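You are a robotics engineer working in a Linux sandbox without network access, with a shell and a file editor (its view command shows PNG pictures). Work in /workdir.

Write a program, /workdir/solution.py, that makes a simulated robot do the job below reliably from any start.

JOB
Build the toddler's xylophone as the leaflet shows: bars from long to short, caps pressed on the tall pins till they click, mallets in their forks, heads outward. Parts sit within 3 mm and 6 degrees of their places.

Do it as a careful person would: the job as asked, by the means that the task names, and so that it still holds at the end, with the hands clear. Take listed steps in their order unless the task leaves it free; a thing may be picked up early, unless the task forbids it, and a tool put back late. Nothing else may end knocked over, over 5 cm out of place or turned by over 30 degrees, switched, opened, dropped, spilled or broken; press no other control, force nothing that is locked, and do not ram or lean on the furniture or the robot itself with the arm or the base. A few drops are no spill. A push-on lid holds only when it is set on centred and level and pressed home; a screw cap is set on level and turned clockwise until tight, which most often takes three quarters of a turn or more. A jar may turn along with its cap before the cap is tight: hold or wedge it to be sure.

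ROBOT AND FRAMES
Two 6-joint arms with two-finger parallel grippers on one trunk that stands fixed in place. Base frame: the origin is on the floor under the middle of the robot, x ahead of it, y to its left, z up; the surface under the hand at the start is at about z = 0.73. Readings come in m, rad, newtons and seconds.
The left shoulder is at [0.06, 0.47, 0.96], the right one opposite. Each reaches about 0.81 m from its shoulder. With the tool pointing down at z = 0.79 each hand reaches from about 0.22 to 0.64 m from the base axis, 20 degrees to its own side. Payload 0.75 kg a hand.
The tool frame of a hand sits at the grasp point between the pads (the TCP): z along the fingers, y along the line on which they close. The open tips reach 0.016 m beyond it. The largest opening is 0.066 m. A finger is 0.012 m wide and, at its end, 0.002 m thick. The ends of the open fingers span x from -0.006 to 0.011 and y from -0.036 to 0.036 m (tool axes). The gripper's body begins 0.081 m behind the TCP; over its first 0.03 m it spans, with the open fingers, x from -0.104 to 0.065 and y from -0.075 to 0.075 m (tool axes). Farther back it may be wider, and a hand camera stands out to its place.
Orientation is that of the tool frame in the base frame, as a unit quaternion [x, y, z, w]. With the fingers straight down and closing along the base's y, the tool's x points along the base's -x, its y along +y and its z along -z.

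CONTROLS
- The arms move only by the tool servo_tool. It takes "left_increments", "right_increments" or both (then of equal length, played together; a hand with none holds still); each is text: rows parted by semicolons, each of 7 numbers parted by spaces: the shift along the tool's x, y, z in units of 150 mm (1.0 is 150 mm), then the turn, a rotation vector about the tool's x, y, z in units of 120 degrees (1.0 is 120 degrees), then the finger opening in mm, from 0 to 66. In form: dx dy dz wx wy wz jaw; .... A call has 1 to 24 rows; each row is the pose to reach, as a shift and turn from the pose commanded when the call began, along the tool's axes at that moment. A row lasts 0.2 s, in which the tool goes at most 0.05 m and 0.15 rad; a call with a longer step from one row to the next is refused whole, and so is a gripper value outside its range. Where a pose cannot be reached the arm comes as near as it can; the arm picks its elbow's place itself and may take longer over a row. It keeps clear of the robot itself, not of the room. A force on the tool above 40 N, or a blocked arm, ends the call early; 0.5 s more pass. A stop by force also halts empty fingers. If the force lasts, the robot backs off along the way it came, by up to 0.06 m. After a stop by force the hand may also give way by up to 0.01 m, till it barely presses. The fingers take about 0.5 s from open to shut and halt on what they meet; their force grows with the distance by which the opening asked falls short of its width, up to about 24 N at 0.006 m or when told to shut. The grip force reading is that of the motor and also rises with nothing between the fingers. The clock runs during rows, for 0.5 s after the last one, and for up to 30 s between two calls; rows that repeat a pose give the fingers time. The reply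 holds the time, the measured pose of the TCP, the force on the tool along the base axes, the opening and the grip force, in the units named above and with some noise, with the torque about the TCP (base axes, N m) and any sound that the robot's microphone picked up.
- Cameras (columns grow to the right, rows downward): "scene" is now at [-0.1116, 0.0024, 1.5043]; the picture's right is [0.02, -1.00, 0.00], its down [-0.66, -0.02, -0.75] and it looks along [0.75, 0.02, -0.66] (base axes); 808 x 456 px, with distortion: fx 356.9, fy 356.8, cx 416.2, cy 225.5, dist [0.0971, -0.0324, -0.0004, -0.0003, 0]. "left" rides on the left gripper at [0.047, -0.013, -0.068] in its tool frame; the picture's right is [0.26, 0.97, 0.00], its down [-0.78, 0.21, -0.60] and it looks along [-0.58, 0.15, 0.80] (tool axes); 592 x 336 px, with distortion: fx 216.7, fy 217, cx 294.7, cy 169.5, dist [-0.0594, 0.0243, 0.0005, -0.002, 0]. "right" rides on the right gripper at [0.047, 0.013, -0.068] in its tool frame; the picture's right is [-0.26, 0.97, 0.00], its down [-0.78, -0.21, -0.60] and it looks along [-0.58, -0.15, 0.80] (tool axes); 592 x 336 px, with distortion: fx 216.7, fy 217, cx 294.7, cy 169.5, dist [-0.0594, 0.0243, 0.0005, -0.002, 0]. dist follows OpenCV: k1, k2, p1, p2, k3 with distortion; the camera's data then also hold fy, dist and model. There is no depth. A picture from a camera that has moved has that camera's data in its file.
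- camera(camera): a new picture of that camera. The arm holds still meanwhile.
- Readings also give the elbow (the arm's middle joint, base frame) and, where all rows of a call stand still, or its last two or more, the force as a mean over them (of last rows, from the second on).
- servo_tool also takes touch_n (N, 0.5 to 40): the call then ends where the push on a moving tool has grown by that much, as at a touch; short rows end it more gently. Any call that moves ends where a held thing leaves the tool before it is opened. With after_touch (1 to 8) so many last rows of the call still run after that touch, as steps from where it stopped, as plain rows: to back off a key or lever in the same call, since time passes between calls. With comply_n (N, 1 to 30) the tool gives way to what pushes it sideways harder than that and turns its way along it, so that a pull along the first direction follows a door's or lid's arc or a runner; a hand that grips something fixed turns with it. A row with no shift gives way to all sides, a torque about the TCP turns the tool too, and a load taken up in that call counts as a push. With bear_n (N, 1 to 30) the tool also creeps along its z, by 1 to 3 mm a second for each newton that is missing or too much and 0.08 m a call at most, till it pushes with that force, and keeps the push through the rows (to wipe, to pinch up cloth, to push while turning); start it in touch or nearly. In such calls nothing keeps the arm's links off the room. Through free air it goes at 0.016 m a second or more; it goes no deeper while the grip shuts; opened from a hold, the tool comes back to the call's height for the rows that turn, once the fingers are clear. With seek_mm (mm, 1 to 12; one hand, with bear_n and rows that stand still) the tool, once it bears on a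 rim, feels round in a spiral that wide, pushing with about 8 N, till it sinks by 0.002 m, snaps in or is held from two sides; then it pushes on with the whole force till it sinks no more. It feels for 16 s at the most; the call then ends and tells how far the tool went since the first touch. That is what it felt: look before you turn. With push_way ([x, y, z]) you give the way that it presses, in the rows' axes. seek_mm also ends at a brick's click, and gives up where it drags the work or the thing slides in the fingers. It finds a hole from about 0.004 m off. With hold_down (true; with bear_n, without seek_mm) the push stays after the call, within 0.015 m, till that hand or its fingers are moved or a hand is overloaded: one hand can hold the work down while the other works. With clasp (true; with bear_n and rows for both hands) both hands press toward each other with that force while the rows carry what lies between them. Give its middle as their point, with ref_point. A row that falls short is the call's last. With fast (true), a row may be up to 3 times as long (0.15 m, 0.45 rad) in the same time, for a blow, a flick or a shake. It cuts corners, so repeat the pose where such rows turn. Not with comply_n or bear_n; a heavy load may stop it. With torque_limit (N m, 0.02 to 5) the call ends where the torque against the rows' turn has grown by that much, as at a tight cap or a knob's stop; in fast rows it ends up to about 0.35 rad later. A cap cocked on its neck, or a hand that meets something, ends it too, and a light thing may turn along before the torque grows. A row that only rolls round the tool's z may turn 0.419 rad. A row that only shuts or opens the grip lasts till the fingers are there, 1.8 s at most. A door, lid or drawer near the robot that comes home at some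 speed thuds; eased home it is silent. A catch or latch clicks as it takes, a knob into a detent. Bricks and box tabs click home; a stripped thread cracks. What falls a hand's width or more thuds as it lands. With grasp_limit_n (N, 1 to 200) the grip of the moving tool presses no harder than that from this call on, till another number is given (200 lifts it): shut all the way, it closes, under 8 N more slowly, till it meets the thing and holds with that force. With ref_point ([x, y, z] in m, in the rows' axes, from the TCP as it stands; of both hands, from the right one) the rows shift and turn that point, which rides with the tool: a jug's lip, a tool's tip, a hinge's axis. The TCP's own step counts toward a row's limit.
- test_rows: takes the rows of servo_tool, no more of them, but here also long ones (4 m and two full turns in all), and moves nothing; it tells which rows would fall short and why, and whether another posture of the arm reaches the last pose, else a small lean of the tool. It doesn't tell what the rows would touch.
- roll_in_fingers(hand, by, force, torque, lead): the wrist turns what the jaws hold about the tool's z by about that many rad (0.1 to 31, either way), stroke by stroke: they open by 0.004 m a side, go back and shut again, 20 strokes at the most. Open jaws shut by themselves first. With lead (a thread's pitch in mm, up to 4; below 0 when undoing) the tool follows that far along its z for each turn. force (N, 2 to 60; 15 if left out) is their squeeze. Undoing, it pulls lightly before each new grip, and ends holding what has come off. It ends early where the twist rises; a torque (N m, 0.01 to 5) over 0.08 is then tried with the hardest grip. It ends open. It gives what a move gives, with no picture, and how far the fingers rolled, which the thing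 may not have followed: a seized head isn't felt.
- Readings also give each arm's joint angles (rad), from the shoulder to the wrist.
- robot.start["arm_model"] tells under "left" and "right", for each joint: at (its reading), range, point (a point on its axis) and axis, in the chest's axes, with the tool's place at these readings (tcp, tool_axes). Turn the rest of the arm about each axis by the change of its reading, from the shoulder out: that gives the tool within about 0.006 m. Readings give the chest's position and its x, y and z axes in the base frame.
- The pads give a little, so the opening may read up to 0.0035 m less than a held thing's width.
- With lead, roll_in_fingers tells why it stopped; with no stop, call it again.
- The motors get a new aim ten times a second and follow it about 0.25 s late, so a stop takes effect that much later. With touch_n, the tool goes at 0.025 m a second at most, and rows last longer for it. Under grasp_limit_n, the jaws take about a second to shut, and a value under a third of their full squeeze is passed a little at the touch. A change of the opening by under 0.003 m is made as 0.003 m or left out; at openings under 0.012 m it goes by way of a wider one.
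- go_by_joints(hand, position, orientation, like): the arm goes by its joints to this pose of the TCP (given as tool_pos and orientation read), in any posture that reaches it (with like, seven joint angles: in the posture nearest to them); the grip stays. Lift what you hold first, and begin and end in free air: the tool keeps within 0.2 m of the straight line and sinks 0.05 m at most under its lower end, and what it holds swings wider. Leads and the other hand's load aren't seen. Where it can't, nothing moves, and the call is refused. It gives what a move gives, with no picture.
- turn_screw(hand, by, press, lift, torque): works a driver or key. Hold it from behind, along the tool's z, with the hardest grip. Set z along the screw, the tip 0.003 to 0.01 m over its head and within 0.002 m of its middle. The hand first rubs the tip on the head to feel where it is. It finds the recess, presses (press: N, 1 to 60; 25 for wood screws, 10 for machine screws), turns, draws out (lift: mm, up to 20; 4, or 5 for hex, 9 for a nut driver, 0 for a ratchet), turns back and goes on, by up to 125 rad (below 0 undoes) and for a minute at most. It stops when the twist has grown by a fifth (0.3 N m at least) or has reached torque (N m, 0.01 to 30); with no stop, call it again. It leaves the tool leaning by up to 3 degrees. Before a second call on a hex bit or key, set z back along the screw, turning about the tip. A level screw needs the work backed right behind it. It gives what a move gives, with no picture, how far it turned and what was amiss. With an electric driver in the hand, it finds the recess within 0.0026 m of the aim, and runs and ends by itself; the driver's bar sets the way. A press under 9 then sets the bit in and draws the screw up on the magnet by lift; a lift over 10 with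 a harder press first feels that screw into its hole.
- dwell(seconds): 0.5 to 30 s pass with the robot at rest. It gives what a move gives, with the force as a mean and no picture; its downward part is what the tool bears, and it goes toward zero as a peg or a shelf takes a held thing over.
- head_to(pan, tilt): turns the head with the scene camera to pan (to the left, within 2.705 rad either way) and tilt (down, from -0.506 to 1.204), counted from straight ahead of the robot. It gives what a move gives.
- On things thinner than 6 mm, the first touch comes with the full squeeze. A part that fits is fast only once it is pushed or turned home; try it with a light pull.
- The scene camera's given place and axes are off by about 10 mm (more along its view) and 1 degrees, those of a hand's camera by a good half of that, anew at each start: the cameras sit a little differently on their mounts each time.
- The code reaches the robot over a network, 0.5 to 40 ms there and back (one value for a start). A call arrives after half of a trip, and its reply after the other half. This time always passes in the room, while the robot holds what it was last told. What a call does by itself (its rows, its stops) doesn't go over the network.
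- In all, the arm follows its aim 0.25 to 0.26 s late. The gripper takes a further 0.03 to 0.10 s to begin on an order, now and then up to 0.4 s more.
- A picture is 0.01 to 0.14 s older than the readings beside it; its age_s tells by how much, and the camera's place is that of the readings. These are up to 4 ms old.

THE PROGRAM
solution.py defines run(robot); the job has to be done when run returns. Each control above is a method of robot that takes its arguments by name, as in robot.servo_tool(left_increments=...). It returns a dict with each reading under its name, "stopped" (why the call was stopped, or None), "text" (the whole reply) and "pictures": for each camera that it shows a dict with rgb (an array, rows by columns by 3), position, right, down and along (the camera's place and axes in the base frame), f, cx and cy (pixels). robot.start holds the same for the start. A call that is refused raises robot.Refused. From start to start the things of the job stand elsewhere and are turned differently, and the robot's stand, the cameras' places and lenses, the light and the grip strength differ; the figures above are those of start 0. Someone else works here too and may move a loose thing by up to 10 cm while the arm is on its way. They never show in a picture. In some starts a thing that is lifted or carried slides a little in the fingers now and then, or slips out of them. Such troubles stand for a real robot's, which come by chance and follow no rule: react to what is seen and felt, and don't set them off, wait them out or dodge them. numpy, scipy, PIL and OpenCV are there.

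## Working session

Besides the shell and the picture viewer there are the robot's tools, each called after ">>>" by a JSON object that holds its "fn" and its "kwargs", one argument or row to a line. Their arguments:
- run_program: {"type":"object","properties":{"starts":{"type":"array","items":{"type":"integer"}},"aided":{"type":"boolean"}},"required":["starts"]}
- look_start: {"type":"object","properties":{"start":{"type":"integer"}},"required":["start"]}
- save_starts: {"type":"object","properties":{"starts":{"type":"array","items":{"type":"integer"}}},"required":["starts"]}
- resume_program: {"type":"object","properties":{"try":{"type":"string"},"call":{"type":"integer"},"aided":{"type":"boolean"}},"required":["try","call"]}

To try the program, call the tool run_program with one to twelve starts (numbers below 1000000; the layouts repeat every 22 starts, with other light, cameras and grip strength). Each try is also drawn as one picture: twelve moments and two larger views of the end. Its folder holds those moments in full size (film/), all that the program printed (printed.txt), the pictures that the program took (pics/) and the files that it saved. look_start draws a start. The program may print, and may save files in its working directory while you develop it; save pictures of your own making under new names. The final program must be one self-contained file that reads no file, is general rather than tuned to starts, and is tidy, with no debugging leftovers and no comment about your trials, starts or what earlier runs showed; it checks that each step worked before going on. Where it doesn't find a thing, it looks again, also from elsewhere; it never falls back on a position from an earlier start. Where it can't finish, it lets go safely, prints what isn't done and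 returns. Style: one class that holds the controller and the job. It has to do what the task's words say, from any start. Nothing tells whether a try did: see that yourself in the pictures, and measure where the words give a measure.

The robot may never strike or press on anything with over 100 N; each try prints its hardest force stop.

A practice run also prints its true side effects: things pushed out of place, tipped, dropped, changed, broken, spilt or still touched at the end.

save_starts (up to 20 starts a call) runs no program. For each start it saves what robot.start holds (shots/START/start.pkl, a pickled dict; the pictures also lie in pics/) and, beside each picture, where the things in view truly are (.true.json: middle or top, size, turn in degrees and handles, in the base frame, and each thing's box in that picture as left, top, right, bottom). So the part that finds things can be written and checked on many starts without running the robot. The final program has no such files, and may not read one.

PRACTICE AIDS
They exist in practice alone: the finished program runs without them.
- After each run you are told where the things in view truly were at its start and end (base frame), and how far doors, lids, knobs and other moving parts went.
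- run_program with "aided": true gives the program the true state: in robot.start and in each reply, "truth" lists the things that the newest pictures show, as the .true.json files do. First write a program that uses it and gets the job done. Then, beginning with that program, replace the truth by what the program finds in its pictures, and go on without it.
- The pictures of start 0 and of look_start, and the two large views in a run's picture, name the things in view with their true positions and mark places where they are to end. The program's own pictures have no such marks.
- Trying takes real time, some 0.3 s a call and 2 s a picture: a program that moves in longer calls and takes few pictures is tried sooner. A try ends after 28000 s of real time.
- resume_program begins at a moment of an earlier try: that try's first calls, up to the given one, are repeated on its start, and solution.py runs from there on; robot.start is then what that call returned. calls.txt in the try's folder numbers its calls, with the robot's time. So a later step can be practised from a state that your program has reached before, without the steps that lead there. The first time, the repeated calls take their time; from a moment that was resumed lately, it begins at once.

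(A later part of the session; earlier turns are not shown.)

```bash
cd /workdir; sed -n 561,1060p solution.py
```

```text
    return np.clip(bent * view.focal + view.centre, -1e4, 1e4)


def pixels_of(view, points):
    return project(view, apply(inv(view.T), points))


def on_level(view, pixels, height):
    """The points at that height which the pixels show."""
    normalized = (np.float64(pixels).reshape(-1, 1, 2) - view.centre) / view.focal
    rays = cv2.undistortPoints(normalized, np.eye(3), np.asarray(view.lens))[:, 0]
    rays = np.c_[rays, np.ones(len(rays))] @ view.T[:3, :3].T
    return view.T[:3, 3] + rays * ((height - view.T[2, 3]) / np.minimum(rays[:, 2], -0.02))[:, None]


def sample(image, pixels, smooth=cv2.INTER_CUBIC):
    if not pixels.size:
        return np.zeros(pixels.shape[:-1] + image.shape[2:], image.dtype)
    rows = np.float32(pixels).reshape(-1, pixels.shape[-2], 2)
    values = cv2.remap(image, rows, None, smooth, borderMode=cv2.BORDER_REPLICATE)
    return values.reshape(pixels.shape[:-1] + image.shape[2:])


def in_sight(view, pixels):
    size = np.array(view.free.shape[::-1])
    inside = ((pixels > 3) & (pixels < size - 4)).all(-1)
    return inside & (sample(view.free, pixels, cv2.INTER_NEAREST) > 0)


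def hide(view, corners, margin=3):
    """Marks the convex thing with these corners, in the camera's axes, as being in the way."""
    points = corners[:, None] + (corners - corners[:, None]) * np.linspace(0, 0.5, 9)[:, None, None, None]
    points = points.reshape(-1, 3)
    points = points[length(points[:, :2]) < 2.5 * points[:, 2]]
    if len(points) > 2:
        outline = cv2.convexHull(np.int32(np.round(project(view, points))))
        cv2.fillConvexPoly(view.free, outline, 0)
        cv2.polylines(view.free, [outline], True, 0, 2 * margin)


def shadowed(points, eye, boxes):
    """Which points lie behind one of the boxes, seen from the eye."""
    if not boxes:
        return np.zeros(len(points), bool)
    back = inv(np.array([b.T for b in boxes]))
    half = np.array([b.half for b in boxes])[:, None] + MM
    start = apply(back, points)
    ray = unit(apply(back, eye[None]) - start) + 1e-9
    first, second = (-half - start) / ray, (half - start) / ray
    enter, leave = np.minimum(first, second).max(-1), np.maximum(first, second).min(-1)
    return ((enter < leave) & (leave > 3 * MM)).any(0)


def traced(view, outline, T, boxes):
    """The outline's rows that no box hides, with their pixels and outward normals."""
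    to_camera = inv(view.T) @ T
    rows = outline(inv(to_camera)[:3, 3])
    rows = rows[~shadowed(apply(T, rows[:, :3]), view.T[:3, 3], boxes)]
    pixels = project(view, apply(to_camera, rows[:, :3]))
    along, out = (project(view, apply(to_camera, rows[:, :3] + 1e-4 * rows[:, k:k + 3])) - pixels for k in (3, 6))
    normals = unit(along)[:, ::-1] * [1, -1]
    return rows, pixels, normals * np.where((normals * out).sum(1) < 0, -1, 1)[:, None]


def steepness(change, mixes):
    return np.where(mixes.any(-1), (change * mixes).sum(-1), length(change) * 0.7)


def find_edges(image, pixels, normals, mixes, reach):
    """Looks along each normal for the nearest strong edge: its offset in pixels, and if there is one."""
    steps = np.arange(-reach - 1.5, reach + 1.51, 0.25)
    line = pixels[:, None] + normals[:, None] * steps[:, None]
    profile = np.mean([sample(image, line + k * normals[:, None, ::-1] * [1, -1]) for k in (-0.8, 0, 0.8)], 0)
    slope = ndimage.gaussian_filter1d(profile, 2, axis=1, order=1) * 4
    strength = steepness(slope, mixes[:, None])
    peak = (strength[:, 5:-5] >= strength[:, 4:-6]) & (strength[:, 5:-5] >= strength[:, 6:-4])
    weighted = strength[:, 5:-5] * peak * np.exp(-0.5 * (steps[5:-5] / reach) ** 2)
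    best, each = np.argmax(weighted, 1) + 5, np.arange(len(pixels))
    before, top, after = (strength[each, best + k] for k in (-1, 0, 1))
    offsets = steps[best] + 0.25 * np.clip(0.5 * (before - after) / (before - 2 * top + after - 1e-9), -1, 1)
    return offsets, (weighted.max(1) > 0) & (top > 5)


def fit_outline(views, outline, expected, covariance, reaches, start=None, boxes=()):
    """Moves a thing's pose till its outline lies on the edges in the views.

    The covariance, in the thing's own axes, tells how far it may be from the expected pose.
    The result has the pose, its covariance, the number and share of the points that agree,
    and the strain: the squared distance from the expected pose in standard deviations.
    """
    T = expected if start is None else start
    prior = inv(covariance)
    information, count, total = prior, 0, 1
    for reach in reaches:
        slopes, offsets, total = [np.zeros((0, 6))], [np.zeros(0)], 0
        for view in views:
            rows, pixels, normals = traced(view, outline, T, boxes)
            keep = in_sight(view, pixels)
            if keep.sum() < 3:
                continue
            rows, pixels, normals = rows[keep], pixels[keep], normals[keep]
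            offset, found = find_edges(view.image, pixels, normals, rows[:, 9:], reach)
            to_camera = inv(view.T) @ T
            pull = np.stack([((project(view, apply(to_camera, rows[:, :3] + 1e-5 * axis)) - pixels) * normals).sum(1)
                             for axis in (EX, EY, EZ)], -1) / 1e-5
            slopes.append(np.c_[pull, np.cross(rows[:, :3], pull)][found])
            offsets.append(offset[found])
            total += len(rows)
        slopes, offsets = np.vstack(slopes), np.concatenate(offsets)
        astray, step = to_twist(inv(expected) @ T), np.zeros(6)
        for scale in (2, 1, 0.5, 0.3, 0.3):
            weights = 1 / (1 + ((offsets - slopes @ step) / (scale * reach)) ** 2) / (0.3 + 0.2 * reach) ** 2
            information = slopes.T @ (slopes * weights[:, None]) + prior
            step = np.linalg.solve(information, slopes.T @ (weights * offsets) - prior @ astray)
        T = T @ from_twist(step)
        count = int((abs(offsets - slopes @ step) < 0.7).sum())
    return SimpleNamespace(T=T, covariance=inv(information), count=count, share=count / max(total, 1),
                           strain=(astray + step) @ prior @ (astray + step))


def best_placements(views, outline, candidates, count=1, blur=2.5):
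    """Of poses that are turned much alike, those that lay the outline on the strongest edges."""
    scores = np.zeros(len(candidates))
    for view in views:
        rows, _, normals = traced(view, outline, candidates[len(candidates) // 2], ())
        every = max(1, len(rows) // 120)
        rows, across = rows[::every], blur * normals[::every]
        soft = cv2.GaussianBlur(view.image, (0, 0), blur)
        for first in range(0, len(candidates), 4000):
            pixels = project(view, apply(inv(view.T) @ candidates[first:first + 4000], rows[:, :3]))
            rise = sample(soft, pixels + across, cv2.INTER_LINEAR) - sample(soft, pixels - across, cv2.INTER_LINEAR)
            strength = np.sqrt(np.clip(steepness(rise, rows[:, 9:]), 0, 60))
            scores[first:first + 4000] += (strength * in_sight(view, pixels)).sum(1)
    best = []
    for _ in range(count):
        best.append(candidates[np.argmax(scores)])
        scores[length(candidates[:, :3, 3] - best[-1][:3, 3]) < 0.02] = 0
    return best


# ---------------------------------------------------------------- finding the parts

def colouring(rgb):
    """Hue in degrees, chroma and saturation."""
    red, green, blue = np.moveaxis(rgb, -1, 0)
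    first, second = red - (green + blue) / 2, 0.866 * (green - blue)
    return np.degrees(np.arctan2(second, first)), np.hypot(first, second), 1 - rgb.min(-1) / (rgb.max(-1) + 1)


def hue_gap(first, second):
    return abs((first - second + 180) % 360 - 180)


def colour_at(view, points):
    """The middling colour of those of the points that are in sight, or None."""
    pixels = pixels_of(view, points)
    pixels = pixels[in_sight(view, pixels)]
    return np.median(sample(view.image, pixels, cv2.INTER_LINEAR), 0) if len(pixels) > 2 else None


def patches(view, mask, height):
    """The patches of a mask, laid on a level: middle, heading, length, width and area of each."""
    mask = cv2.morphologyEx(np.uint8(mask) & view.free, cv2.MORPH_OPEN, np.ones((3, 3), np.uint8))
    for contour in cv2.findContours(mask, cv2.RETR_EXTERNAL, cv2.CHAIN_APPROX_SIMPLE)[0]:
        if cv2.contourArea(contour) > 20:
            points = np.float32(on_level(view, contour, height)[:, :2] / MM)
            middle, sides, angle = cv2.minAreaRect(points)
            if length(np.array(middle) * MM - view.T[:2, 3]) < 1.7 * (view.T[2, 3] - height):
                yield SimpleNamespace(middle=np.array(middle) * MM, heading=(angle + 90 * (sides[1] > sides[0])) * DEG,
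                                      long=max(sides) * MM, wide=min(sides) * MM,
                                      area=cv2.contourArea(points) * MM ** 2)


def bar_named(view, index, T):
    """Tells whether a bar at T would show that bar's colour."""
    facing = 5 * MM * unit(apply(inv(T), view.T[:3, 3]) * [0, 1, 1])
    stripes = grid(np.linspace(-0.45, 0.45, 24) * BAR_LENGTH[index], (-5 * MM, 5 * MM), [0])
    colour = colour_at(view, apply(T, facing + stripes))
    if colour is None:
        return False
    hue, chroma, saturation = colouring(colour)
    gaps = np.hypot(hue_gap(hue, BAR_HUES) / 12, (saturation - BAR_SATURATIONS) / 0.3)
    return gaps.argmin() == index and gaps.min() < 2.5 and chroma > 0.45 * BAR_CHROMAS[index]


def bar_guesses(view, index, floor):
    """Poses where patches of the bar's colour and shape lie, best first."""
    hue, chroma, _ = view.colours
    near = hue_gap(hue, BAR_HUES[index]) < (11, 8, 9, 30, 22, 16, 35, 18)[index]
    guesses, full = [], BAR_LENGTH[index]
    for level in (1.1, 0.9, 0.72, 0.55, 0.4):
        for patch in patches(view, near & (chroma > level * BAR_CHROMAS[index]), BAR_THICKNESS):
            filled = patch.area > 0.6 * patch.long * patch.wide
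            if filled and 0.04 < patch.long < full + 0.025 and 0.009 < patch.wide < 0.045:
                guesses.append((abs(patch.long - full) / 3 + abs(patch.wide - BAR_WIDTH), patch))
    taken = []
    for _, patch in sorted(guesses, key=lambda guess: guess[0]):
        if all(length(patch.middle - other) > 0.025 for other in taken):
            taken.append(patch.middle)
            roll, rise = (90 * DEG, BAR_WIDTH) if patch.wide < 0.017 else (0, BAR_THICKNESS)
            top = on_level(view, pixels_of(view, np.r_[patch.middle, BAR_THICKNESS]), floor(patch.middle) + rise)[0]
            slack = max(full - patch.long, 0) / 2 + 6 * MM
            moves = grid(np.arange(-slack, slack, 1.5 * MM), np.arange(-6, 7, 1.5) * MM, np.arange(-4, 5, 2) * DEG)
            middle = flat(*top - rise / 2 * EZ, patch.heading)
            around = middle @ pose(about(EZ, moves[:, 2]) @ about(EX, roll), moves * [1, 1, 0])
            yield best_placements([view], partial(bar_outline, index), around, blur=1.3)[0]


def cap_coloured(view, T):
    """Tells whether a cap at T would be whitish, and stand out from what is round it."""
    across = ring(np.zeros(3), 1, count=16)[:, :3] @ view.T[:3, :3].T
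    inside = colour_at(view, T[:3, 3] + 5 * MM * across)
    pixels = pixels_of(view, T[:3, 3] + 15 * MM * across)
    if inside is None or not (inside[2] > 0.7 * inside[1] > 60 and 0.82 * inside[0] < inside[1] < 1.1 * inside[0]):
        return False
    return (length(sample(view.image, pixels, cv2.INTER_LINEAR) - inside) > 25).mean() > 0.7


def cap_guesses(view, floor):
    """Places of whitish spots of a cap's size."""
    white, taken = view.smooth.min(-1), []
    pale = view.colours[2] < 0.33
    for level in (95, 120, 145, 170):
        for patch in patches(view, pale & (white > level), CAP_HEIGHT / 2):
            new = all(length(patch.middle - other) > 0.012 for other in taken)
            if new and 9 * MM < patch.wide < 24 * MM and patch.long < 40 * MM:
                taken.append(patch.middle)
                seen = pixels_of(view, np.r_[patch.middle, CAP_HEIGHT / 2])
                yield on_level(view, seen, floor(patch.middle) + CAP_HEIGHT / 2)[0]


def hole_shown(view, T):
    """Is the middle of the cap's end that faces the camera darker than all of its rim? None if it can't be seen."""
    eye = apply(inv(T), view.T[:3, 3])
    middle = np.copysign(CAP_HEIGHT / 2, eye[2]) * EZ
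    if abs(unit(eye - middle)[2]) < 0.35 or not in_sight(view, pixels_of(view, apply(T, [middle])))[0]:
        return None
    inner, rim = (sample(view.image, pixels_of(view, apply(T, points))).sum(-1)
                  for points in (middle + grid(*[np.arange(-2, 2.1, 0.5) * MM] * 2, [0]), ring(middle, 5 * MM)[:, :3]))
    return bool(inner.min() < 0.78 * np.sort(rim)[1])


def cap_upset(view, T):
    """Tells whether the end of a cap that faces the camera shows it to be the other way round."""
    hole = hole_shown(view, T)
    return hole is not None and hole == (apply(inv(T), view.T[:3, 3])[2] > 0)


def mallet_guesses(view, floor):
    """Poses of mallets with their heads amid red and their handles on strips of wood, best first."""
    hue, chroma, saturation = view.colours
    red = ndimage.binary_fill_holes((hue_gap(hue, 6) < 13) & (saturation > 0.5) & (chroma > 45))
    inward = cv2.distanceTransform(np.uint8(red), cv2.DIST_L2, 5)
    amid = (inward > np.maximum(4, ndimage.maximum_filter(inward, 7) - 1.5)) * view.free
    pixels = np.argwhere(amid[::2, ::2])[:, ::-1] * 2
    wood = np.float32((hue_gap(hue, 34) < 14) & (saturation > 0.2) & (saturation < 0.68))
    yaws = about(EZ, np.arange(0, 360, 2) * DEG)
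    strips = grid(-np.arange(0.02, 0.145, 0.008), (0, 0.01, -0.01), [0]) @ np.swapaxes(yaws, 1, 2)
    guesses = []
    for pixel in pixels:
        beneath = floor(on_level(view, pixel, FORK_SEAT)[0])
        for height in [beneath + FORK_SEAT] + [BAR_SEAT + FORK_SEAT] * (beneath == PLATE_TOP):
            head = on_level(view, pixel, height)[0]
            radius = inward[pixel[1], pixel[0]] * length(head - view.T[:3, 3]) / view.focal[0]
            if 7 * MM < radius < 26 * MM and length((head - view.T[:3, 3])[:2]) < 1.7 * (view.T[2, 3] - height):
                spots = pixels_of(view, head + strips)
                colours = sample(view.smooth, spots, cv2.INTER_LINEAR).reshape(len(yaws), -1, 3, 3)
                contrast = np.minimum(length(colours[:, :, 1:] - colours[:, :, :1]).min(-1), 50)
                wooden = sample(wood, spots[:, ::3], cv2.INTER_LINEAR) > 0.5
                scores = (np.where(wooden, contrast, -20) * in_sight(view, spots[:, ::3])).mean(1)
                guesses.append((scores.max(), pose(yaws[scores.argmax()], head)))
    taken = []
    moves = grid(np.arange(-6, 7, 1.5) * MM, np.arange(-4, 5) * MM, np.arange(-3, 4) * DEG)
    for score, T in sorted(guesses, key=lambda guess: -guess[0]):
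        if score > 12 and len(taken) < 4 and all(length(T[:3, 3] - other) > 0.02 for other in taken):
            taken.append(T[:3, 3])
            around = T @ pose(about(EZ, moves[:, 2]), moves * [1, 1, 0])
            yield best_placements([view], mallet_outline, around, blur=1.3)[0]


def mallet_coloured(view, T):
    colour = colour_at(view, T[:3, 3] + ring(np.zeros(3), 7 * MM)[:, :3] @ view.T[:3, :3].T)
    return colour is None or bool(hue_gap(colouring(colour)[0], 6) < 15 and colouring(colour)[2] > 0.4)


def looks_like(view, part, T):
    if part.kind == "bar":
        return bar_named(view, part.index, T)
    return cap_coloured(view, T) if part.kind == "cap" else mallet_coloured(view, T)


def guesses_for(view, part, floor):
    if not hasattr(view, "colours"):
        view.smooth = cv2.GaussianBlur(view.image, (0, 0), 1)
        view.colours = colouring(view.smooth)
    if part.kind == "bar":
        return bar_guesses(view, part.index, floor)
    return (shift(*spot) for spot in cap_guesses(view, floor)) if part.kind == "cap" else mallet_guesses(view, floor)


def top_view(views, spots):
    """The middling colour that the views show at each spot of a level; zero where none shows it."""
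    layers = []
    for view in views:
        pixels = pixels_of(view, spots.reshape(-1, 3)).reshape(spots.shape[:-1] + (2,))
        seen = in_sight(view, pixels) & (length(spots[..., :2] - view.T[:2, 3]) < 1.4 * view.T[2, 3])
        colours = sample(view.image, pixels, cv2.INTER_LINEAR)
        layers.append(np.ma.array(colours, mask=np.repeat(~seen[..., None], 3, -1)))
    return np.ma.median(np.ma.stack(layers), 0).filled(0)


def box_round(points, low, high):
    """The least upright box round the points, with its x nearest to the world's."""
    middle, sides, angle = cv2.minAreaRect(np.float32(points[:, :2]))
    quarters = int(round(angle / 90))
    T = flat(*middle, (low + high) / 2, (angle - 90 * quarters) * DEG)
    return box(T, np.r_[np.roll(sides, quarters), high - low] / 2)


# ---------------------------------------------------------------- the controller and the job

# Where the left hand goes to look: azimuth and tilt in degrees, then x, y and z. The right one mirrors it.
FRAME_LOOKOUTS = ((0, 36, 0.50, 0.08, 0.20), (0, 36, 0.53, 0.07, 0.12),
                  (-5, 50, 0.45, 0.10, 0.14), (-15, 15, 0.50, 0.14, 0.15))
PARKING = (5, 30, 0.36, 0.35, 0.26)
SIDE_LOOKOUTS = ((0, 36, 0.57, 0.30, 0.21), (-15, 45, 0.64, 0.38, 0.19), (30, 36, 0.52, 0.48, 0.22), PARKING)
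PATIENCE = 3        # setbacks with a part in the hand before it is put down and taken anew
AWKWARD = 8         # the cost of a route above which a part is better pushed elsewhere first
FRAME_DRAW = 0.04   # how far the frame may be drawn toward the robot, once, to get at a part behind it


class Setback(Exception):
    """A step didn't work out; the job looks at things afresh and goes on."""


class XylophoneBuilder:
    # What is estimated: for each arm its joint offsets, its base's place and its camera's mount,
    # and then the frame's x, y and heading.
    ARM_STATE = {"left": slice(0, 15), "right": slice(15, 30)}
    FRAME_STATE = slice(30, 33)
    ARM_DOUBT = np.r_[np.array([2, 2, 2, 3.5, 3.5, 3.5]) * DEG, np.array([2, 2, 6]) * MM,
                      [0.5 * MM] * 3, [0.3 * DEG] * 3]
    FRAME_DOUBT = np.array([0.03, 0.03, 5 * DEG])

    def __init__(self, robot):
        self.robot = robot
        self.reading = robot.start
        self.command = {hand: self.joints(hand) for hand in HANDS}
        self.jaw = {hand: 66 * MM for hand in HANDS}
        # How far each joint's command leads it when the joint has turned back and when it has turned forth.
        self.trails = {hand: np.array([[-6, -33, -22, -7, -5, -7], [6, -7, -4, 7, 4, 7]]) * 0.001 for hand in HANDS}
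        self.correction = {hand: np.eye(4) for hand in HANDS}
        self.anchored = {hand: False for hand in HANDS}
        self.held = {hand: None for hand in HANDS}
        self.mount = dict(MOUNT)
        self.balance = {hand: np.ones(3) for hand in HANDS}
        self.state = np.r_[np.zeros(30), 0.5, 0, 0]
        self.doubt = np.diag(np.r_[self.ARM_DOUBT, self.ARM_DOUBT, self.FRAME_DOUBT] ** 2)
        self.mat = box(shift(0.55, 0, TABLE), [0.2, 0.5, -TABLE])
        self.furniture = [TRUNK_PLATE, leaflet_box(self.mat)]
        self.last_seen = None
        self.frame_drawn = False
        self.mishaps = []       # the tool's poses at the setbacks and pushes for the present place
        self.places = new_places()
        self.parts = [new_part(place.kind, place.index if place.kind == "bar" else None) for place in self.places]

    # ------------------------------------------------------------ where things are

    def joints(self, hand):
        """The joint angles as the motors read them, made finer by the reading of the tool's pose."""
        q = np.delete(self.reading[hand + "_joint angles"], 2) * joint_signs(hand) + JOINT_ZERO
        axes = Rotation.from_quat(self.reading[hand + "_orientation"]).as_matrix()
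        read = pose(axes, self.reading[hand + "_tool_pos"])
        misses = to_twist(inv(read) @ forward(hand, q + 1e-6 * np.eye(7, 6, -1))) * np.repeat([12, 1], 3)
        slopes = (misses[1:] - misses[0]).T / 1e-6
        return q - np.linalg.solve(slopes.T @ slopes + np.eye(6), slopes.T @ misses[0])

    def tool_at(self, hand, q, state=None):
        """Where the tool truly is when the motors read q."""
        arm = (self.state if state is None else state)[self.ARM_STATE[hand]]
        return shift(*(arm[6:9] - MAT_HEIGHT * EZ)) @ forward(hand, q + arm[:6])

    def joints_for(self, hand, T, near=0.0):
        """What the motors read when the tool is at T, with the wrist rolled to within half a turn of `near`."""
        arm = self.state[self.ARM_STATE[hand]]
        q = inverse(hand, shift(*(MAT_HEIGHT * EZ - arm[6:9])) @ T)
        out_of_reach = q[..., 2] <= 0
        q = q - arm[:6]
        q[..., 2] = np.where(out_of_reach, np.minimum(q[..., 2], 0), q[..., 2])
        q[..., 5] = near + (q[..., 5] - near + np.pi) % (2 * np.pi) - np.pi
        return q

    def tool(self, hand):
        return self.correction[hand] @ self.tool_at(hand, self.joints(hand))

    def camera_mount(self, hand, state=None):
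        return from_twist((self.state if state is None else state)[self.ARM_STATE[hand]][9:]) @ self.mount[hand]

    def frame(self, state=None):
        x, y, yaw = (self.state if state is None else state)[self.FRAME_STATE]
        return flat(x, y, 0, yaw)

    def where(self, part):
        return part.T if part.seat is None else self.frame() @ part.seat

    def floor(self, spot):
        """The height of what a loose thing lies on there."""
        x, y, _ = apply(inv(self.frame()), np.r_[spot[:2], 0])
        if PLATE_NEAR < x < PLATE_FAR + PLATE_TAPER * y and abs(y) < PLATE_HALF_WIDTH:
            return PLATE_TOP
        return 0.0 if (abs(apply(inv(self.mat.T), np.r_[spot[:2], 0])) < self.mat.half)[:2].all() else TABLE

    def on_frame(self, spot):
        return self.floor(spot) == PLATE_TOP

    def floor_boxes(self):
        return [box(shift(0.5, 0, TABLE - 0.05), [1, 1, 0.05]), self.mat]

    def known(self, but=None):
        return [part for part in self.parts if part is not but and self.where(part) is not None]

    def part_boxes(self, but=None):
        return [b for part in self.known(but) for b in moved(self.where(part), part.boxes)]

    def obstacles(self, but=None):
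        return self.furniture + moved(self.frame(), plate_boxes() + frame_boxes()) + self.part_boxes(but)

    def surroundings(self, part, sunk=1.5 * MM):
        """What a hand that holds the part must keep clear of. The fingers may touch the table."""
        return self.obstacles(part) + moved(shift(z=-sunk), self.floor_boxes())

    # ------------------------------------------------------------ moving

    def call(self, control, **arguments):
        try:
            reply = getattr(self.robot, control)(**arguments)
        except self.robot.Refused as refusal:
            raise Setback(f"{control} was refused: {refusal}") from None
        if "left_tool_pos" in reply:
            self.reading = reply
        self.listen(str(reply.get("heard", "")))
        if reply.get("stopped") or "out of reach" in reply["text"]:
            # A stop leaves both arms commanded to where they are.
            for hand in HANDS:
                self.command[hand], self.anchored[hand] = self.joints(hand), False
            raise Setback(f"a move was cut short: {reply.get('stopped') or 'out of reach'}")
        return reply

    def listen(self, sounds):
        """A cap snaps as it goes home, and pops if it comes off again. It is the one that a hand is at."""
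        if "snap" in sounds or "pop" in sounds:
            tips = apply(inv(self.frame()), [apply(self.tool(hand), PAD) for hand in HANDS])
            gaps = [length(tips - place.seat[:3, 3]).min() if place.kind == "cap" else np.inf for place in self.places]
            if min(gaps) < 0.05:
                self.places[np.argmin(gaps)].clicked = sounds.rfind("snap") > sounds.rfind("pop")

    def move(self, hand, rows):
        """Plays joint commands, one to a row."""
        rows = np.vstack([self.command[hand], np.clip(rows, JOINT_LOW - JOINT_SPARE, JOINT_HIGH + JOINT_SPARE)])
        rows = np.vstack([np.linspace(a, b, 2 + int(share / 2.4))[1:]
                          for a, b, share in zip(rows, rows[1:], stride(forward(hand, rows)))])
        for first in range(0, len(rows), 24):
            poses = forward(hand, np.vstack([self.command[hand], rows[first:first + 24]]))
            steps = to_twist(inv(poses[0]) @ poses[1:]) / np.repeat([0.15, 120 * DEG], 3)
            text = "; ".join(" ".join(f"{v:.6f}" for v in step) + f" {self.jaw[hand] / MM:.1f}" for step in steps)
            self.call("servo_tool", **{hand + "_increments": text}, fast=bool(stride(poses).max() > 0.98))
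            self.command[hand] = rows[first:first + 24][-1].copy()

    def set_jaw(self, hand, opening):
        self.jaw[hand] = opening
        self.move(hand, [self.command[hand]])

    def anchor(self, hand):
        """Gives the arm an absolute command, so that the increments that follow count from a known pose."""
        q = self.command[hand]
        T = forward(hand, q)
        like = (q - JOINT_ZERO) * joint_signs(hand)
        with suppress(Setback):
            self.call("go_by_joints", hand=hand, position=T[:3, 3].tolist(), like=np.insert(like, 2, 0).tolist(),
                      orientation=Rotation.from_matrix(T[:3, :3]).as_quat().tolist())
            self.anchored[hand] = True

    def follow(self, hand, waypoints, pace):
        """Runs through joint readings, leading each joint by its trail. Pace 1 is 0.2 m a second."""
        corners = np.vstack([self.joints(hand), waypoints])
        at = np.linspace(0, len(corners) - 1, 40 * len(corners))
        path = np.stack([np.interp(at, np.arange(len(corners)), column) for column in corners.T], -1)
        effort = np.maximum(stride(forward(hand, path)) / 0.85, abs(np.diff(path, axis=0)).max(1) / 0.2) / pace
        done = np.r_[0, np.cumsum(effort + 1e-9)]
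        ramp = np.ones(1)
        while ramp.sum() < done[-1] or (pace > 1 and len(ramp) < 3):
            count = np.arange(len(ramp) + 1) + 1
            ramp = np.minimum(1, np.minimum(count, count[::-1]) / (1 + pace))
        marks = np.r_[0, np.cumsum(ramp)] / ramp.sum() * done[-1]
        path = np.stack([np.interp(marks, done, column) for column in path.T], -1)
        back, forth = self.trails[hand][:, None] * sagging(path)
        lead, rows = np.clip(self.command[hand] - path[0], back[0], forth[0]), []
        for k in range(1, len(path)):
            way = (path[k] - path[k - 1]) * len(path)
            lead = np.where(way > 0.0005, forth[k], np.where(way < -0.0005, back[k], lead))
```

```bash
cd /workdir; sed -n 1061,1500p solution.py
```

```text
            if k == 1 and abs(path[0] + lead - self.command[hand])[:3].max() > 0.004:
                rows.append(path[0] + lead)
            rows.append(path[k] + lead)
        self.move(hand, rows + rows[-1:])

    def travel(self, hand, goal):
        """Takes the hand through free air to a pose, by the lowest way that keeps clear of everything."""
        if not self.anchored[hand]:
            self.anchor(hand)
        self.correction[hand] = np.eye(4)
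        start, end = self.joints(hand), np.clip(self.joints_for(hand, goal), JOINT_LOW, JOINT_HIGH)
        part, boxes = self.held[hand], self.floor_boxes() + self.obstacles()
        opening = max(self.jaw[hand], self.reading[hand + "_grip_width"])
        pieces = np.concatenate([finger_pieces(opening), body_pieces(hand)])
        if part:
            pieces = np.concatenate([pieces, corners_of(moved(part.in_hand, part.boxes))])
        ends = clearances(pieces, self.tool_at(hand, np.array([start, end])), boxes)
        ways = []
        for height in (0, 0.03, 0.06, 0.1, 0.15, 0.21):
            corners = np.array([start, raised(hand, start, height), raised(hand, end, height), end])
            path = np.vstack([np.linspace(a, b, n) for a, b, n in zip(corners, corners[1:], (4, 30, 4))])
            poses = self.tool_at(hand, path)
            wanted = np.minimum(0.025, np.min([gap - 2 * MM + 0.1 * length(poses[:, :3, 3] - T[:3, 3])
                                               for gap, T in zip(ends, poses[[0, -1]])], 0))
            ways.append(((clearances(pieces, poses, boxes) - wanted).min(), corners))
            if ways[-1][0] >= 0:
                break
        self.follow(hand, max(ways, key=lambda way: way[0])[1][1:], 1.3 if part else 2.0)

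    def park(self, hand):
        if length(self.tool(hand)[:3, 3] - lookout(hand, PARKING)[:3, 3]) > 0.05:
            self.travel(hand, lookout(hand, PARKING))

    def glide(self, hand, way):
        """Moves the tool slowly along a straight way."""
        start = self.joints(hand)
        poses = pose(np.eye(3), np.outer([0.25, 0.5, 0.75, 1], way)) @ self.tool_at(hand, start)
        self.follow(hand, self.joints_for(hand, poses, start[5]), 0.3)

    def rise(self, hand, height):
        self.glide(hand, height * EZ)

    def land(self, hand, goal, points=(PAD,), tolerance=np.inf):
        """Settles the tool at a pose nearby, till these points of it are sideways within the tolerance.

        The joints stick, so small corrections are lost. Each attempt therefore swings them all back
        and ends with the same move from above, which also leaves them ready to go on downward.
        """
        goal_read = inv(self.correction[hand]) @ goal
        wanted, above = self.joints_for(hand, np.array([goal_read, shift(z=0.04) @ goal_read]), self.joints(hand)[5])
        swing = np.copysign(np.maximum(abs(above - wanted), [0.022, 0.055, 0.035, 0.028, 0.028, 0.028]), above - wanted)
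        way, scale = (np.int8(swing < 0), np.arange(6)), sagging(wanted)
        for attempt in range(6):
            aim = wanted + self.trails[hand][way] * scale
            self.move(hand, aim + np.outer([0.7, 1, 1, 0.7, 0.45, 0.25, 0.1, 0, 0], swing))
            lead = np.clip((self.command[hand] - self.joints(hand)) / scale, -0.06, 0.03)
            self.trails[hand][way] += (0.4 if attempt else 0.7) * (lead - self.trails[hand][way])
            miss = apply(self.tool(hand), points) - apply(goal, points)
            near = length(miss[:, :2]).max() < tolerance * (1 + 0.15 * attempt)
            if near and abs(miss[:, 2]).max() < 3 * MM + tolerance:
                break

    def slide(self, hand, way, step=1.5 * MM):
        """Moves the command along a straight way."""
        start = self.joints(hand)
        spots = np.linspace(np.zeros(3), way, 2 + int(length(way) / step))
        path = self.joints_for(hand, pose(np.eye(3), spots) @ self.tool_at(hand, start), start[5])
        self.move(hand, self.command[hand] + path[1:] - path[0])

    def lower_to(self, hand, height, point=PAD, step=1.5 * MM):
        """Lowers a point of the tool to a height, or a little against what stops it. Returns how far it is short."""
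        short = apply(self.tool(hand), point)[2] - height
        for attempt in range(3):
            if short < 0.8 * MM or (attempt and self.reading[hand + "_contact_force"][2] > 12):
                break
            self.slide(hand, -EZ * (min(short, 3 * MM) if attempt else short), step)
            short = apply(self.tool(hand), point)[2] - height
        return short

    def press(self, hand, place, forces):
        """Presses straight down with these forces in turn, till the cap of the place clicks.

        The joints are soft, so each is commanded ahead by as much as its share of the force bends it.
        """
        heights = apply(forward(hand, self.joints(hand) + 1e-6 * np.eye(7, 6, -1)), [PAD])[:, 0, 2]
        give = (heights[0] - heights[1:]) / 1e-6 / JOINT_STIFFNESS
        lead, height = self.command[hand] - self.joints(hand), apply(self.tool(hand), PAD)[2]

        def bear(force):
            self.move(hand, np.linspace(self.command[hand], self.joints(hand) + lead + force * give, 4)[[1, 2, 3, 3]])

        self.doubt[self.FRAME_STATE, self.FRAME_STATE] += np.diag([1.5 * MM, 1.5 * MM, 0.3 * DEG]) ** 2
        for force in forces:
            bear(force)
            felt, sunk = self.reading[hand + "_contact_force"][2], height - apply(self.tool(hand), PAD)[2]
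            if place.clicked or felt > 33 or sunk > 9 * MM:
                break
        bear(0)

    # ------------------------------------------------------------ looking

    def look(self, hand):
        picture = self.call("camera", camera=hand)["pictures"][hand]
        view = make_view(picture, self.tool(hand) @ self.camera_mount(hand), self.balance[hand])
        view.hand, view.q, view.jaw = hand, self.joints(hand), self.reading[hand + "_grip_width"]
        self.cover_fingers(view)
        return view

    def look_from(self, hand, T):
        self.travel(hand, T)
        return self.look(hand)

    def cover_fingers(self, view):
        view.free[:] = 1
        for piece in finger_pieces(view.jaw):
            hide(view, apply(inv(self.camera_mount(view.hand)), piece))

    def find_mount(self, views):
        """Measures where a camera sits on its hand from the outline of the open fingers."""
        hand = views[0].hand
        views = [SimpleNamespace(**{**vars(view), "T": MOUNT[hand], "free": np.ones_like(view.free)}) for view in views]
        steps = np.arange(-16.5, 17, 1.5) * MM
        outline = partial(finger_outline, views[0].jaw)
        start = best_placements(views, outline, pose(np.eye(3), grid(steps, steps, steps)), blur=2)[0]
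        fit = fit_outline(views, outline, np.eye(4), spread(5, 0.35), (5, 4, 3, 2, 1.5, 1.5), start)
        self.mount[hand] = inv(fit.T) @ MOUNT[hand]

    def sight_frame(self, view, search=False, least=0.5):
        """Fits the frame in a view and refines the estimates by it. Tells whether the frame was found."""
        hand, arm, held = view.hand, self.ARM_STATE[view.hand], self.held[view.hand]
        for corners in corners_of(moved(inv(self.camera_mount(hand)) @ held.in_hand, held.boxes)) if held else ():
            hide(view, corners)

        def camera(state):
            return self.tool_at(hand, view.q, state) @ self.camera_mount(hand, state)

        view.T, frame = camera(self.state), self.frame()
        slopes = np.array([to_twist(inv(frame) @ view.T @ inv(camera(state)) @ self.frame(state))
                           for state in self.state + 1e-6 * np.eye(33)]).T / 1e-6
        play = slopes[:, arm][:, 9:] @ spread(0.6, 0.2) @ slopes[:, arm][:, 9:].T
        loosened = self.doubt + np.diag(np.r_[np.zeros(30), self.FRAME_DOUBT * (1 if search else 0.1)] ** 2)
        seated = [part for part in self.parts if part.seat is not None]
        outline = partial(frame_outline, [place.part for place in self.places if place.done])
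        riding = frame_boxes() + [b for part in seated for b in moved(part.seat, part.boxes)]
        lying = [b for part in self.parts if part.T is not None for b in moved(part.T, part.boxes)]

        def fitted(start, doubt, reaches):
            return fit_outline([view], outline, frame, slopes @ doubt @ slopes.T + play, reaches, start,
                               lying + moved(start, riding))

        fits = [fitted(frame, loosened, (4, 3, 2, 1.5))]
        if fits[0].share < 0.85:
            fits.append(fitted(fitted(frame, loosened, (10, 8, 6)).T, loosened, (4, 3, 2, 1.5)))
        if search and max(fit.share for fit in fits) < 0.8:
            steps = np.arange(-0.14, 0.141, 0.004)
            moves = grid(steps, steps, np.arange(-15, 16, 3) * DEG)
            for start in best_placements([view], outline, frame @ pose(about(EZ, moves[:, 2]), moves * [1, 1, 0]), 6):
                fits.append(fitted(fitted(start, loosened, (8, 6, 5)).T, loosened, (4, 3, 2, 1.5)))
        fit = max(fits, key=lambda fit: fit.count * fit.share ** 2)
        change = to_twist(inv(frame) @ fit.T)
        surprised = change @ np.linalg.solve(slopes @ self.doubt @ slopes.T + play + fit.covariance, change) > 40
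        if fit.share < max(least, 0.65 * surprised) or fit.count < (100 if search else 50 if surprised else 15):
            return False
        if surprised:
            self.doubt = loosened
        fit, covariance = fitted(fit.T, self.doubt, (1.5,)), slopes @ self.doubt @ slopes.T + play
        gain = self.doubt @ slopes.T @ inv(covariance)
        self.state = self.state + gain @ to_twist(inv(frame) @ fit.T)
        self.doubt = self.doubt - gain @ (covariance - fit.covariance) @ gain.T
        view.T = self.frame() @ inv(fit.T) @ view.T
        self.correction[hand] = view.T @ inv(camera(self.state))
        return True

    # ------------------------------------------------------------ surveying

    def calibrate(self):
        """Measures the cameras' mounts and colours, the arms' offsets and the frame. Returns the views taken."""
        views = []
        self.park("right")
        for hand in HANDS:
            own = [self.look_from(hand, lookout(hand, spot)) for spot in FRAME_LOOKOUTS + SIDE_LOOKOUTS]
            self.find_mount(own[:3])
            views += own
        first_doubt = self.doubt.copy()
        for hand in HANDS:
            own, sighted = [view for view in views if view.hand == hand], []
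            for view in own:
                self.cover_fingers(view)
                if self.sight_frame(view, search=not sighted, least=0.75):
                    sighted.append(view)
            if not sighted:
                raise Setback(f"the {hand} camera doesn't find the frame")
            plate = apply(self.frame(), grid(np.arange(-50, -25, 5) * MM, np.arange(-170, 171, 10) * MM, [PLATE_TOP]))
            colours = [colour_at(view, plate) for view in sighted]
            gain = np.float32(WOOD / np.median([colour for colour in colours if colour is not None], 0))
            self.balance[hand] = self.balance[hand] * gain
            for view in own:
                view.image *= gain
        self.doubt = first_doubt
        for view in views + views[:2]:
            self.sight_frame(view, least=0.7)
        return views

    def find_frame(self, hand):
        """Looks for the frame from above, and from elsewhere if need be. Returns the view that shows it."""
        self.make_room(hand)
        for spot in FRAME_LOOKOUTS[:1] + ((0, 20, 0.42, 0.05, 0.22), (-20, 40, 0.55, 0.2, 0.22)):
            view = self.look_from(hand, lookout(hand, spot))
            if self.sight_frame(view, search=True, least=0.65):
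                return view
        raise Setback("the frame can't be found")

    def map_mat(self, spots, colours):
        dark = colours.any(-1) & (colours[..., 2] > 0.75 * colours[..., 0]) & (colours[..., 0] < 0.6 * WOOD[0])
        labels, _ = ndimage.label(ndimage.binary_closing(dark, iterations=8))
        largest = labels == np.argmax(np.bincount(labels.ravel())[1:]) + 1
        self.mat = box_round(spots[ndimage.binary_opening(dark & largest, np.ones((8, 8)))], TABLE, 0)
        self.mat.half[:2] += MAT_BORDER
        self.furniture = [TRUNK_PLATE, leaflet_box(self.mat)]

    def map_clutter(self, spots, colours):
        """Puts boxes round what else lies on the table beside the mat and before it."""
        on_mat, saturation = apply(inv(self.mat.T), spots), colouring(colours)[2]
        bare = colours.any(-1) & ((abs(on_mat[..., 1]) > self.mat.half[1]) | (on_mat[..., 0] < -self.mat.half[0]))
        for b in self.part_boxes():
            bare &= (abs(apply(inv(b.T), spots)) > b.half + 0.012)[..., :2].any(-1)
        odd = bare & (abs(saturation - np.median(saturation[bare])) > 0.17)
        odd = ndimage.binary_opening(ndimage.binary_closing(odd, iterations=2), np.ones((10, 10)))
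        labels, count = ndimage.label(odd)
        for label in range(1, count + 1):
            low = box_round(spots[labels == label], TABLE, 0.03)
            self.furniture += [low, box(low.T, np.maximum(low.half + [-0.02, -0.02, 0.04], 0.01))]

    def missing(self):
        return [part for part in self.parts if self.where(part) is None and part.in_hand is None]

    def blockers(self, but=None):
        return moved(self.frame(), frame_boxes()) + self.part_boxes(but) + moved(shift(z=-2 * MM), [self.mat])

    def taken(self, part, T, eye):
        """Tells whether what is seen at T from the eye is another part, which is known."""
        spots = [self.where(other)[:3, 3] for other in self.known(part) if other.name == part.name]
        return any(length(np.cross(spot - eye, unit(T[:3, 3] - eye))) < 11 * MM for spot in spots)

    def ways_to_lie(self, part, T, eye):
        """The poses in which a loose part may rest that is seen about at T from the eye."""
        spot = T[:3, 3]
        inside = self.mat.half[:2] - abs(apply(inv(self.mat.T), spot)[:2])
        side = inside.argmin()
        outward = self.mat.T[:3, side] * np.sign(apply(inv(self.mat.T), spot)[side])
        level = flat(0, 0, 0, heading(T)) @ part.rests[0]
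        lying = list(part.rests[[0, *range(1, 25, 2)]]) if part.kind == "cap" else [level]
        if part.kind == "mallet":
            lying.append(flat(0, 0, FORK_SEAT, heading(T)))
        floors = {self.floor(spot + k * 12 * MM * outward) for k in (-1, 1)}
        ways = [shift(z=floor) @ way for way in lying for floor in floors]
        extent = abs(outward @ level[:3, :3]) @ part.boxes[0].half
        if part.kind == "bar" and -extent < inside[side] < 8 * MM:
            over = max(-inside[side], 0)
            tipping = about(np.cross(EZ, outward), np.arcsin(-TABLE / (over + extent)))
            ways.append(pose(tipping, np.zeros(3)) @ shift(*over * outward) @ level)

        def sighted(way):
            return pose(way[:3, :3], eye + (spot - eye) * (way[2, 3] - eye[2]) / (spot[2] - eye[2]))

        ways = [sighted(way) for way in ways]
        for bar in self.known() if part.kind == "cap" else ():
            if bar.kind == "bar":
                there, half = self.where(bar), bar.boxes[0].half
                on_top = [sighted(shift(z=there[2, 3] + half[2]) @ way) for way in lying]
                ways += [way for way in on_top if (abs((inv(there) @ way)[:3, 3]) < half + 3 * MM)[:2].all()]
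        return ways

    def tumbled(self, view, part, T):
        """Poses for a part that is seen about at T, and may have fallen any way and onto anything."""
        eye, level, boxes = view.T[:3, 3], about(EZ, heading(T)), self.floor_boxes() + self.obstacles(part)
        height, pitch = grid(np.arange(-4, 70, 3.5) * MM, np.arange(-27, 28, 4.5) * DEG).T
        spots = eye + np.outer((height - eye[2]) / (T[2, 3] - eye[2]), T[:3, 3] - eye)
        _, beside, above = (eye - T[:3, 3]) @ level
        axes = level @ about(EZ, np.arcsin(np.clip(-np.tan(pitch) * beside / above, -1, 1))) @ about(EY, pitch)
        steps = np.linspace(-1, 1, 7) * (7.5 if part.kind == "bar" else 4) * MM
        moves = grid(1.5 * steps, steps, (-3 * DEG, 0, 3 * DEG))
        for way in part.tumbles:
            poses = pose(axes @ way, spots)
            poses = poses[abs(clearances(corners_of(part.boxes), poses, boxes, 5 * MM) + MM) < 3.5 * MM][:, None]
            around = pose(about(EZ, moves[:, 2]) @ poses[..., :3, :3], poses[..., :3, 3] + moves * [1, 1, 0] @ level.T)
            if around.size:
                yield best_placements([view], part.outline, around.reshape(-1, 4, 4), blur=1.3)[0]

    def measure(self, view, part, guess, boxes, reaches=(3, 2, 1.5, 1.5), fallen=False):
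        """Fits a loose part that is seen about at the guess. Returns None unless its shape and colour agree."""
        eye = view.T[:3, 3]
        solid = moved(self.frame(), plate_boxes() + rail_boxes()
                      + [b for place in self.places if place.done for b in moved(place.part.seat, place.part.boxes)])

        def gap(fit, boxes):
            return clearances(corners_of(part.boxes), fit.T[None], boxes)[0]

        def fitted(T, tilt=None):
            rise = 1.2 if part.kind == "cap" and not tilt else 2.5
            tilt = tilt or (0.3 if part.kind == "cap" or abs(T[2, 2]) > 0.9998 else 2.5)
            covariance = spread_in(T, (8, 8, rise), (tilt, tilt, 10))
            fit = fit_outline([view], part.outline, T, covariance, reaches, boxes=boxes)
            fit.merit, fit.eye = fit.share * min(1, fit.count / 40) ** 0.5 - 0.008 * fit.strain, eye
            if gap(fit, solid) < -8 * MM:
                fit.merit = 0
            return fit

        if self.taken(part, guess, eye):
            return None
        fit = first = fitted(guess)
        if fallen or (first.share > 0.35 and (first.merit < 0.96 or part.kind == "bar")):
            fit = max([first] + [fitted(T) for T in self.ways_to_lie(part, first.T, eye)],
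                      key=lambda fit: fit.merit + 0.02 * (fit is first))
        if fallen and fit.merit < 0.85:
            bearing = self.floor_boxes() + self.obstacles(part)
            others = [other for other in (fitted(T, 6) for T in self.tumbled(view, part, guess))
                      if other.merit > max(0.72, fit.merit + 0.1) and abs(gap(other, bearing)) < 7 * MM]
            fit = max(others, key=lambda fit: fit.merit * fit.count, default=fit)
        if fit.merit < 0.55 or fit.count < (18 if part.kind == "cap" else 30):
            return None
        if self.taken(part, fit.T, eye) or not looks_like(view, part, fit.T):
            return None
        if part.kind == "cap":
            other = fitted(fit.T @ UPSIDE_DOWN)
            if cap_upset(view, fit.T) or (hole_shown(view, fit.T) is None and other.merit > fit.merit + 0.02):
                fit = other
            nearest = min(self.ways_to_lie(part, fit.T, eye),
                          key=lambda T: length((abs(T[2, 2]) - abs(fit.T[2, 2]), T[2, 3] - fit.T[2, 3])))
            if abs(nearest[2, 3] - fit.T[2, 3]) < 3.5 * MM:
                fit.T[:3, 3] = nearest[:3, 3]
        fit.quality = fit.merit ** 3 * fit.count / (0.3 + length(fit.T[:3, 3] - eye))
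        return fit

    def find_parts(self, views, fallen=False):
        """Looks in the views for the parts that are missing."""
        def vacant(part, T, eye):
            others = [other for other in self.known() if {part.kind, other.kind} != {"cap", "bar"}]
            on_leaflet = shadowed(T[None, :3, 3], eye, [leaflet_box(self.mat)])[0]
            return (0.1 < T[0, 3] < 0.85 and abs(T[1, 3]) < 0.66 and not on_leaflet
                    and all(length((self.where(other) - T)[:3, 3]) > 0.01 for other in others))

        for name in dict.fromkeys(part.name for part in self.missing()):
            wanted = [part for part in self.missing() if part.name == name]
            boxes = self.blockers()
            fits = [self.measure(view, wanted[0], T, boxes, fallen=fallen) for view in views
                    for T in guesses_for(view, wanted[0], self.floor) if vacant(wanted[0], T, view.T[:3, 3])]
            for fit in sorted(filter(None, fits), key=lambda fit: -fit.quality):
                plain = fit.share > 0.72 or not self.on_frame(fit.T[:3, 3])
                new = wanted and vacant(wanted[-1], fit.T, fit.eye) and not self.taken(wanted[-1], fit.T, fit.eye)
                if new and plain:
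                    wanted.pop().T = fit.T

    def overlook(self, spot, shifted, height=0.17):
        """A hand and a pose from which its camera sees a spot from above."""
        hand = "left" if spot[1] > 0 else "right"
        azimuth, tilt, back = grid(np.arange(-165, 166, 15) * DEG, np.arange(25, 56, 5) * DEG, (0.03, 0.07, 0.11)).T
        ways = leaning(azimuth, tilt)
        poses = pose(ways, np.r_[spot[:2], height] - back[:, None] * unit(ways[:, :, 2] * [1, 1, 0]))
        room = np.minimum(leeway(self.joints_for(hand, poses)), 0.1)
        room -= clearances(np.concatenate([finger_pieces(66 * MM), body_pieces(hand)]), poses, self.furniture) < 0.02
        return hand, poses[np.argmax(room - 0.02 * abs(azimuth - shifted) - 0.05 * abs(tilt - 35 * DEG) - 0.2 * back)]

    def search(self, found, near=None, all_over=True):
        """Looks for missing parts, round a spot and then all over, till `found` says that it will do."""
        steps = (0, 0), (-0.07, 0.06), (0.03, -0.08), (-0.09, -0.06), (0.04, 0.09)
        spots = [] if near is None else list(near[:2] + steps)
        for side in (1, -1) if all_over else ():
            spots += list(grid((0.38, 0.62), side * np.array([0.08, 0.27, 0.46])) + np.random.uniform(-0.04, 0.04, 2))
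        if spots and not found():
            self.find_parts([self.find_frame("left" if spots[0][1] > 0 else "right")], fallen=True)
        for spot in spots:
            if found():
                break
            hand, T = self.overlook(spot, np.random.uniform(-0.8, 0.8))
            self.make_room(hand)
            self.jaw[hand] = 66 * MM
            view = self.look_from(hand, T)
            self.sight_frame(view, least=0.7)
            self.find_parts([view], fallen=True)

    def survey(self):
        views = self.calibrate()
        xs, ys = np.arange(0.26, 0.86, 4 * MM), np.arange(-0.76, 0.76, 4 * MM)
        spots = grid(xs, ys, [0]).reshape(len(xs), len(ys), 3)
        colours = top_view(views, spots)
        self.map_mat(spots, colours)
        self.find_parts(views)
        self.map_clutter(spots, colours)
        self.search(lambda: not self.missing())
        for part in self.parts:
            if part.kind == "mallet" and part.T is not None and part.T[2, 3] > FORK_SEAT - 4 * MM:
                stand = flat(*part.T[:2, 3], 0, heading(part.T) + np.pi / 2)
                for y in FORK_Y:
                    self.furniture += moved(stand, fork_boxes(0, HEAD_Y - y, 0))

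    # ------------------------------------------------------------ planning

    def pose_costs(self, hand, tools):
        """What these poses of the tool cost: more as joints near their ends, and where things went wrong before."""
        tilt = np.arcsin(np.minimum(length(tools[:, :2, 2]), 1))
        costs = 2 * lack(leeway(self.joints_for(hand, tools)), 0.25)
        costs += 0.5 * (tools[:, 2, 0] < 0) + (tilt / DEG - 30) ** 2 / 2000
        for T in self.mishaps:
            apart = (length((tools - T)[:, :2, 3]) / 0.04) ** 2 + ((tools - T)[:, :3, :3] ** 2).sum((1, 2)) / 0.2
            costs += np.exp(-apart)
        return costs

    def hold_costs(self, hand, part, T, tools, boxes):
        """What these poses of the tool cost for holding the part at T: more as the hand nears the boxes, if any."""
        costs = self.pose_costs(hand, tools)
        if boxes:
            widths = width_in(part, inv(T) @ tools)
            for width in np.unique(widths):
                chosen = np.isfinite(costs) & (widths == width)
                gaps = clearances(finger_pieces(width + JAW_SPARE), tools[chosen], boxes, 4 * MM)
                costs[chosen] += 2 * lack(gaps - MM, 3 * MM)
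            chosen = np.isfinite(costs)
            costs[chosen] += 2 * lack(clearances(body_pieces(hand), tools[chosen], boxes, 15 * MM), 15 * MM)
        return costs

    def holds(self, hand, part, T, grips, final=False, boxes=None):
        """For each grip, the least cost of holding the part at T, and the tool's pose for it."""
        turned = T @ part.symmetries
        upward = np.einsum("si,gij->sgj", turned[:, 2, :3], grips[:, :3, :3])
        usable = (upward[..., 2] < -0.5) & (abs(upward[..., 1]) < {"bar": 0.7, "cap": 0.15, "mallet": 1}[part.kind])
        if final and part.kind != "mallet":
            usable &= (upward[..., 0] > 0.25) & (abs(apply(grips, [PAD])[:, 0, 0]) < BAR_BALANCE)
        costs, (symmetry, grip) = np.full(usable.shape, np.inf), np.nonzero(usable)
        if usable.any():
            costs[usable] = self.hold_costs(hand, part, T, turned[symmetry] @ grips[grip], boxes)
        return costs.min(0), turned[costs.argmin(0)] @ grips

    def takes(self, hand, part, T):
        """For each grip, the least cost of taking the part that lies at T, and the tool's pose for it.

        A bar that lies across at the end of the arm's reach is taken askew: the closing fingers turn it.
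        """
        boxes = self.surroundings(part)
        costs, tools = self.holds(hand, part, T, part.grips, boxes=boxes)
```

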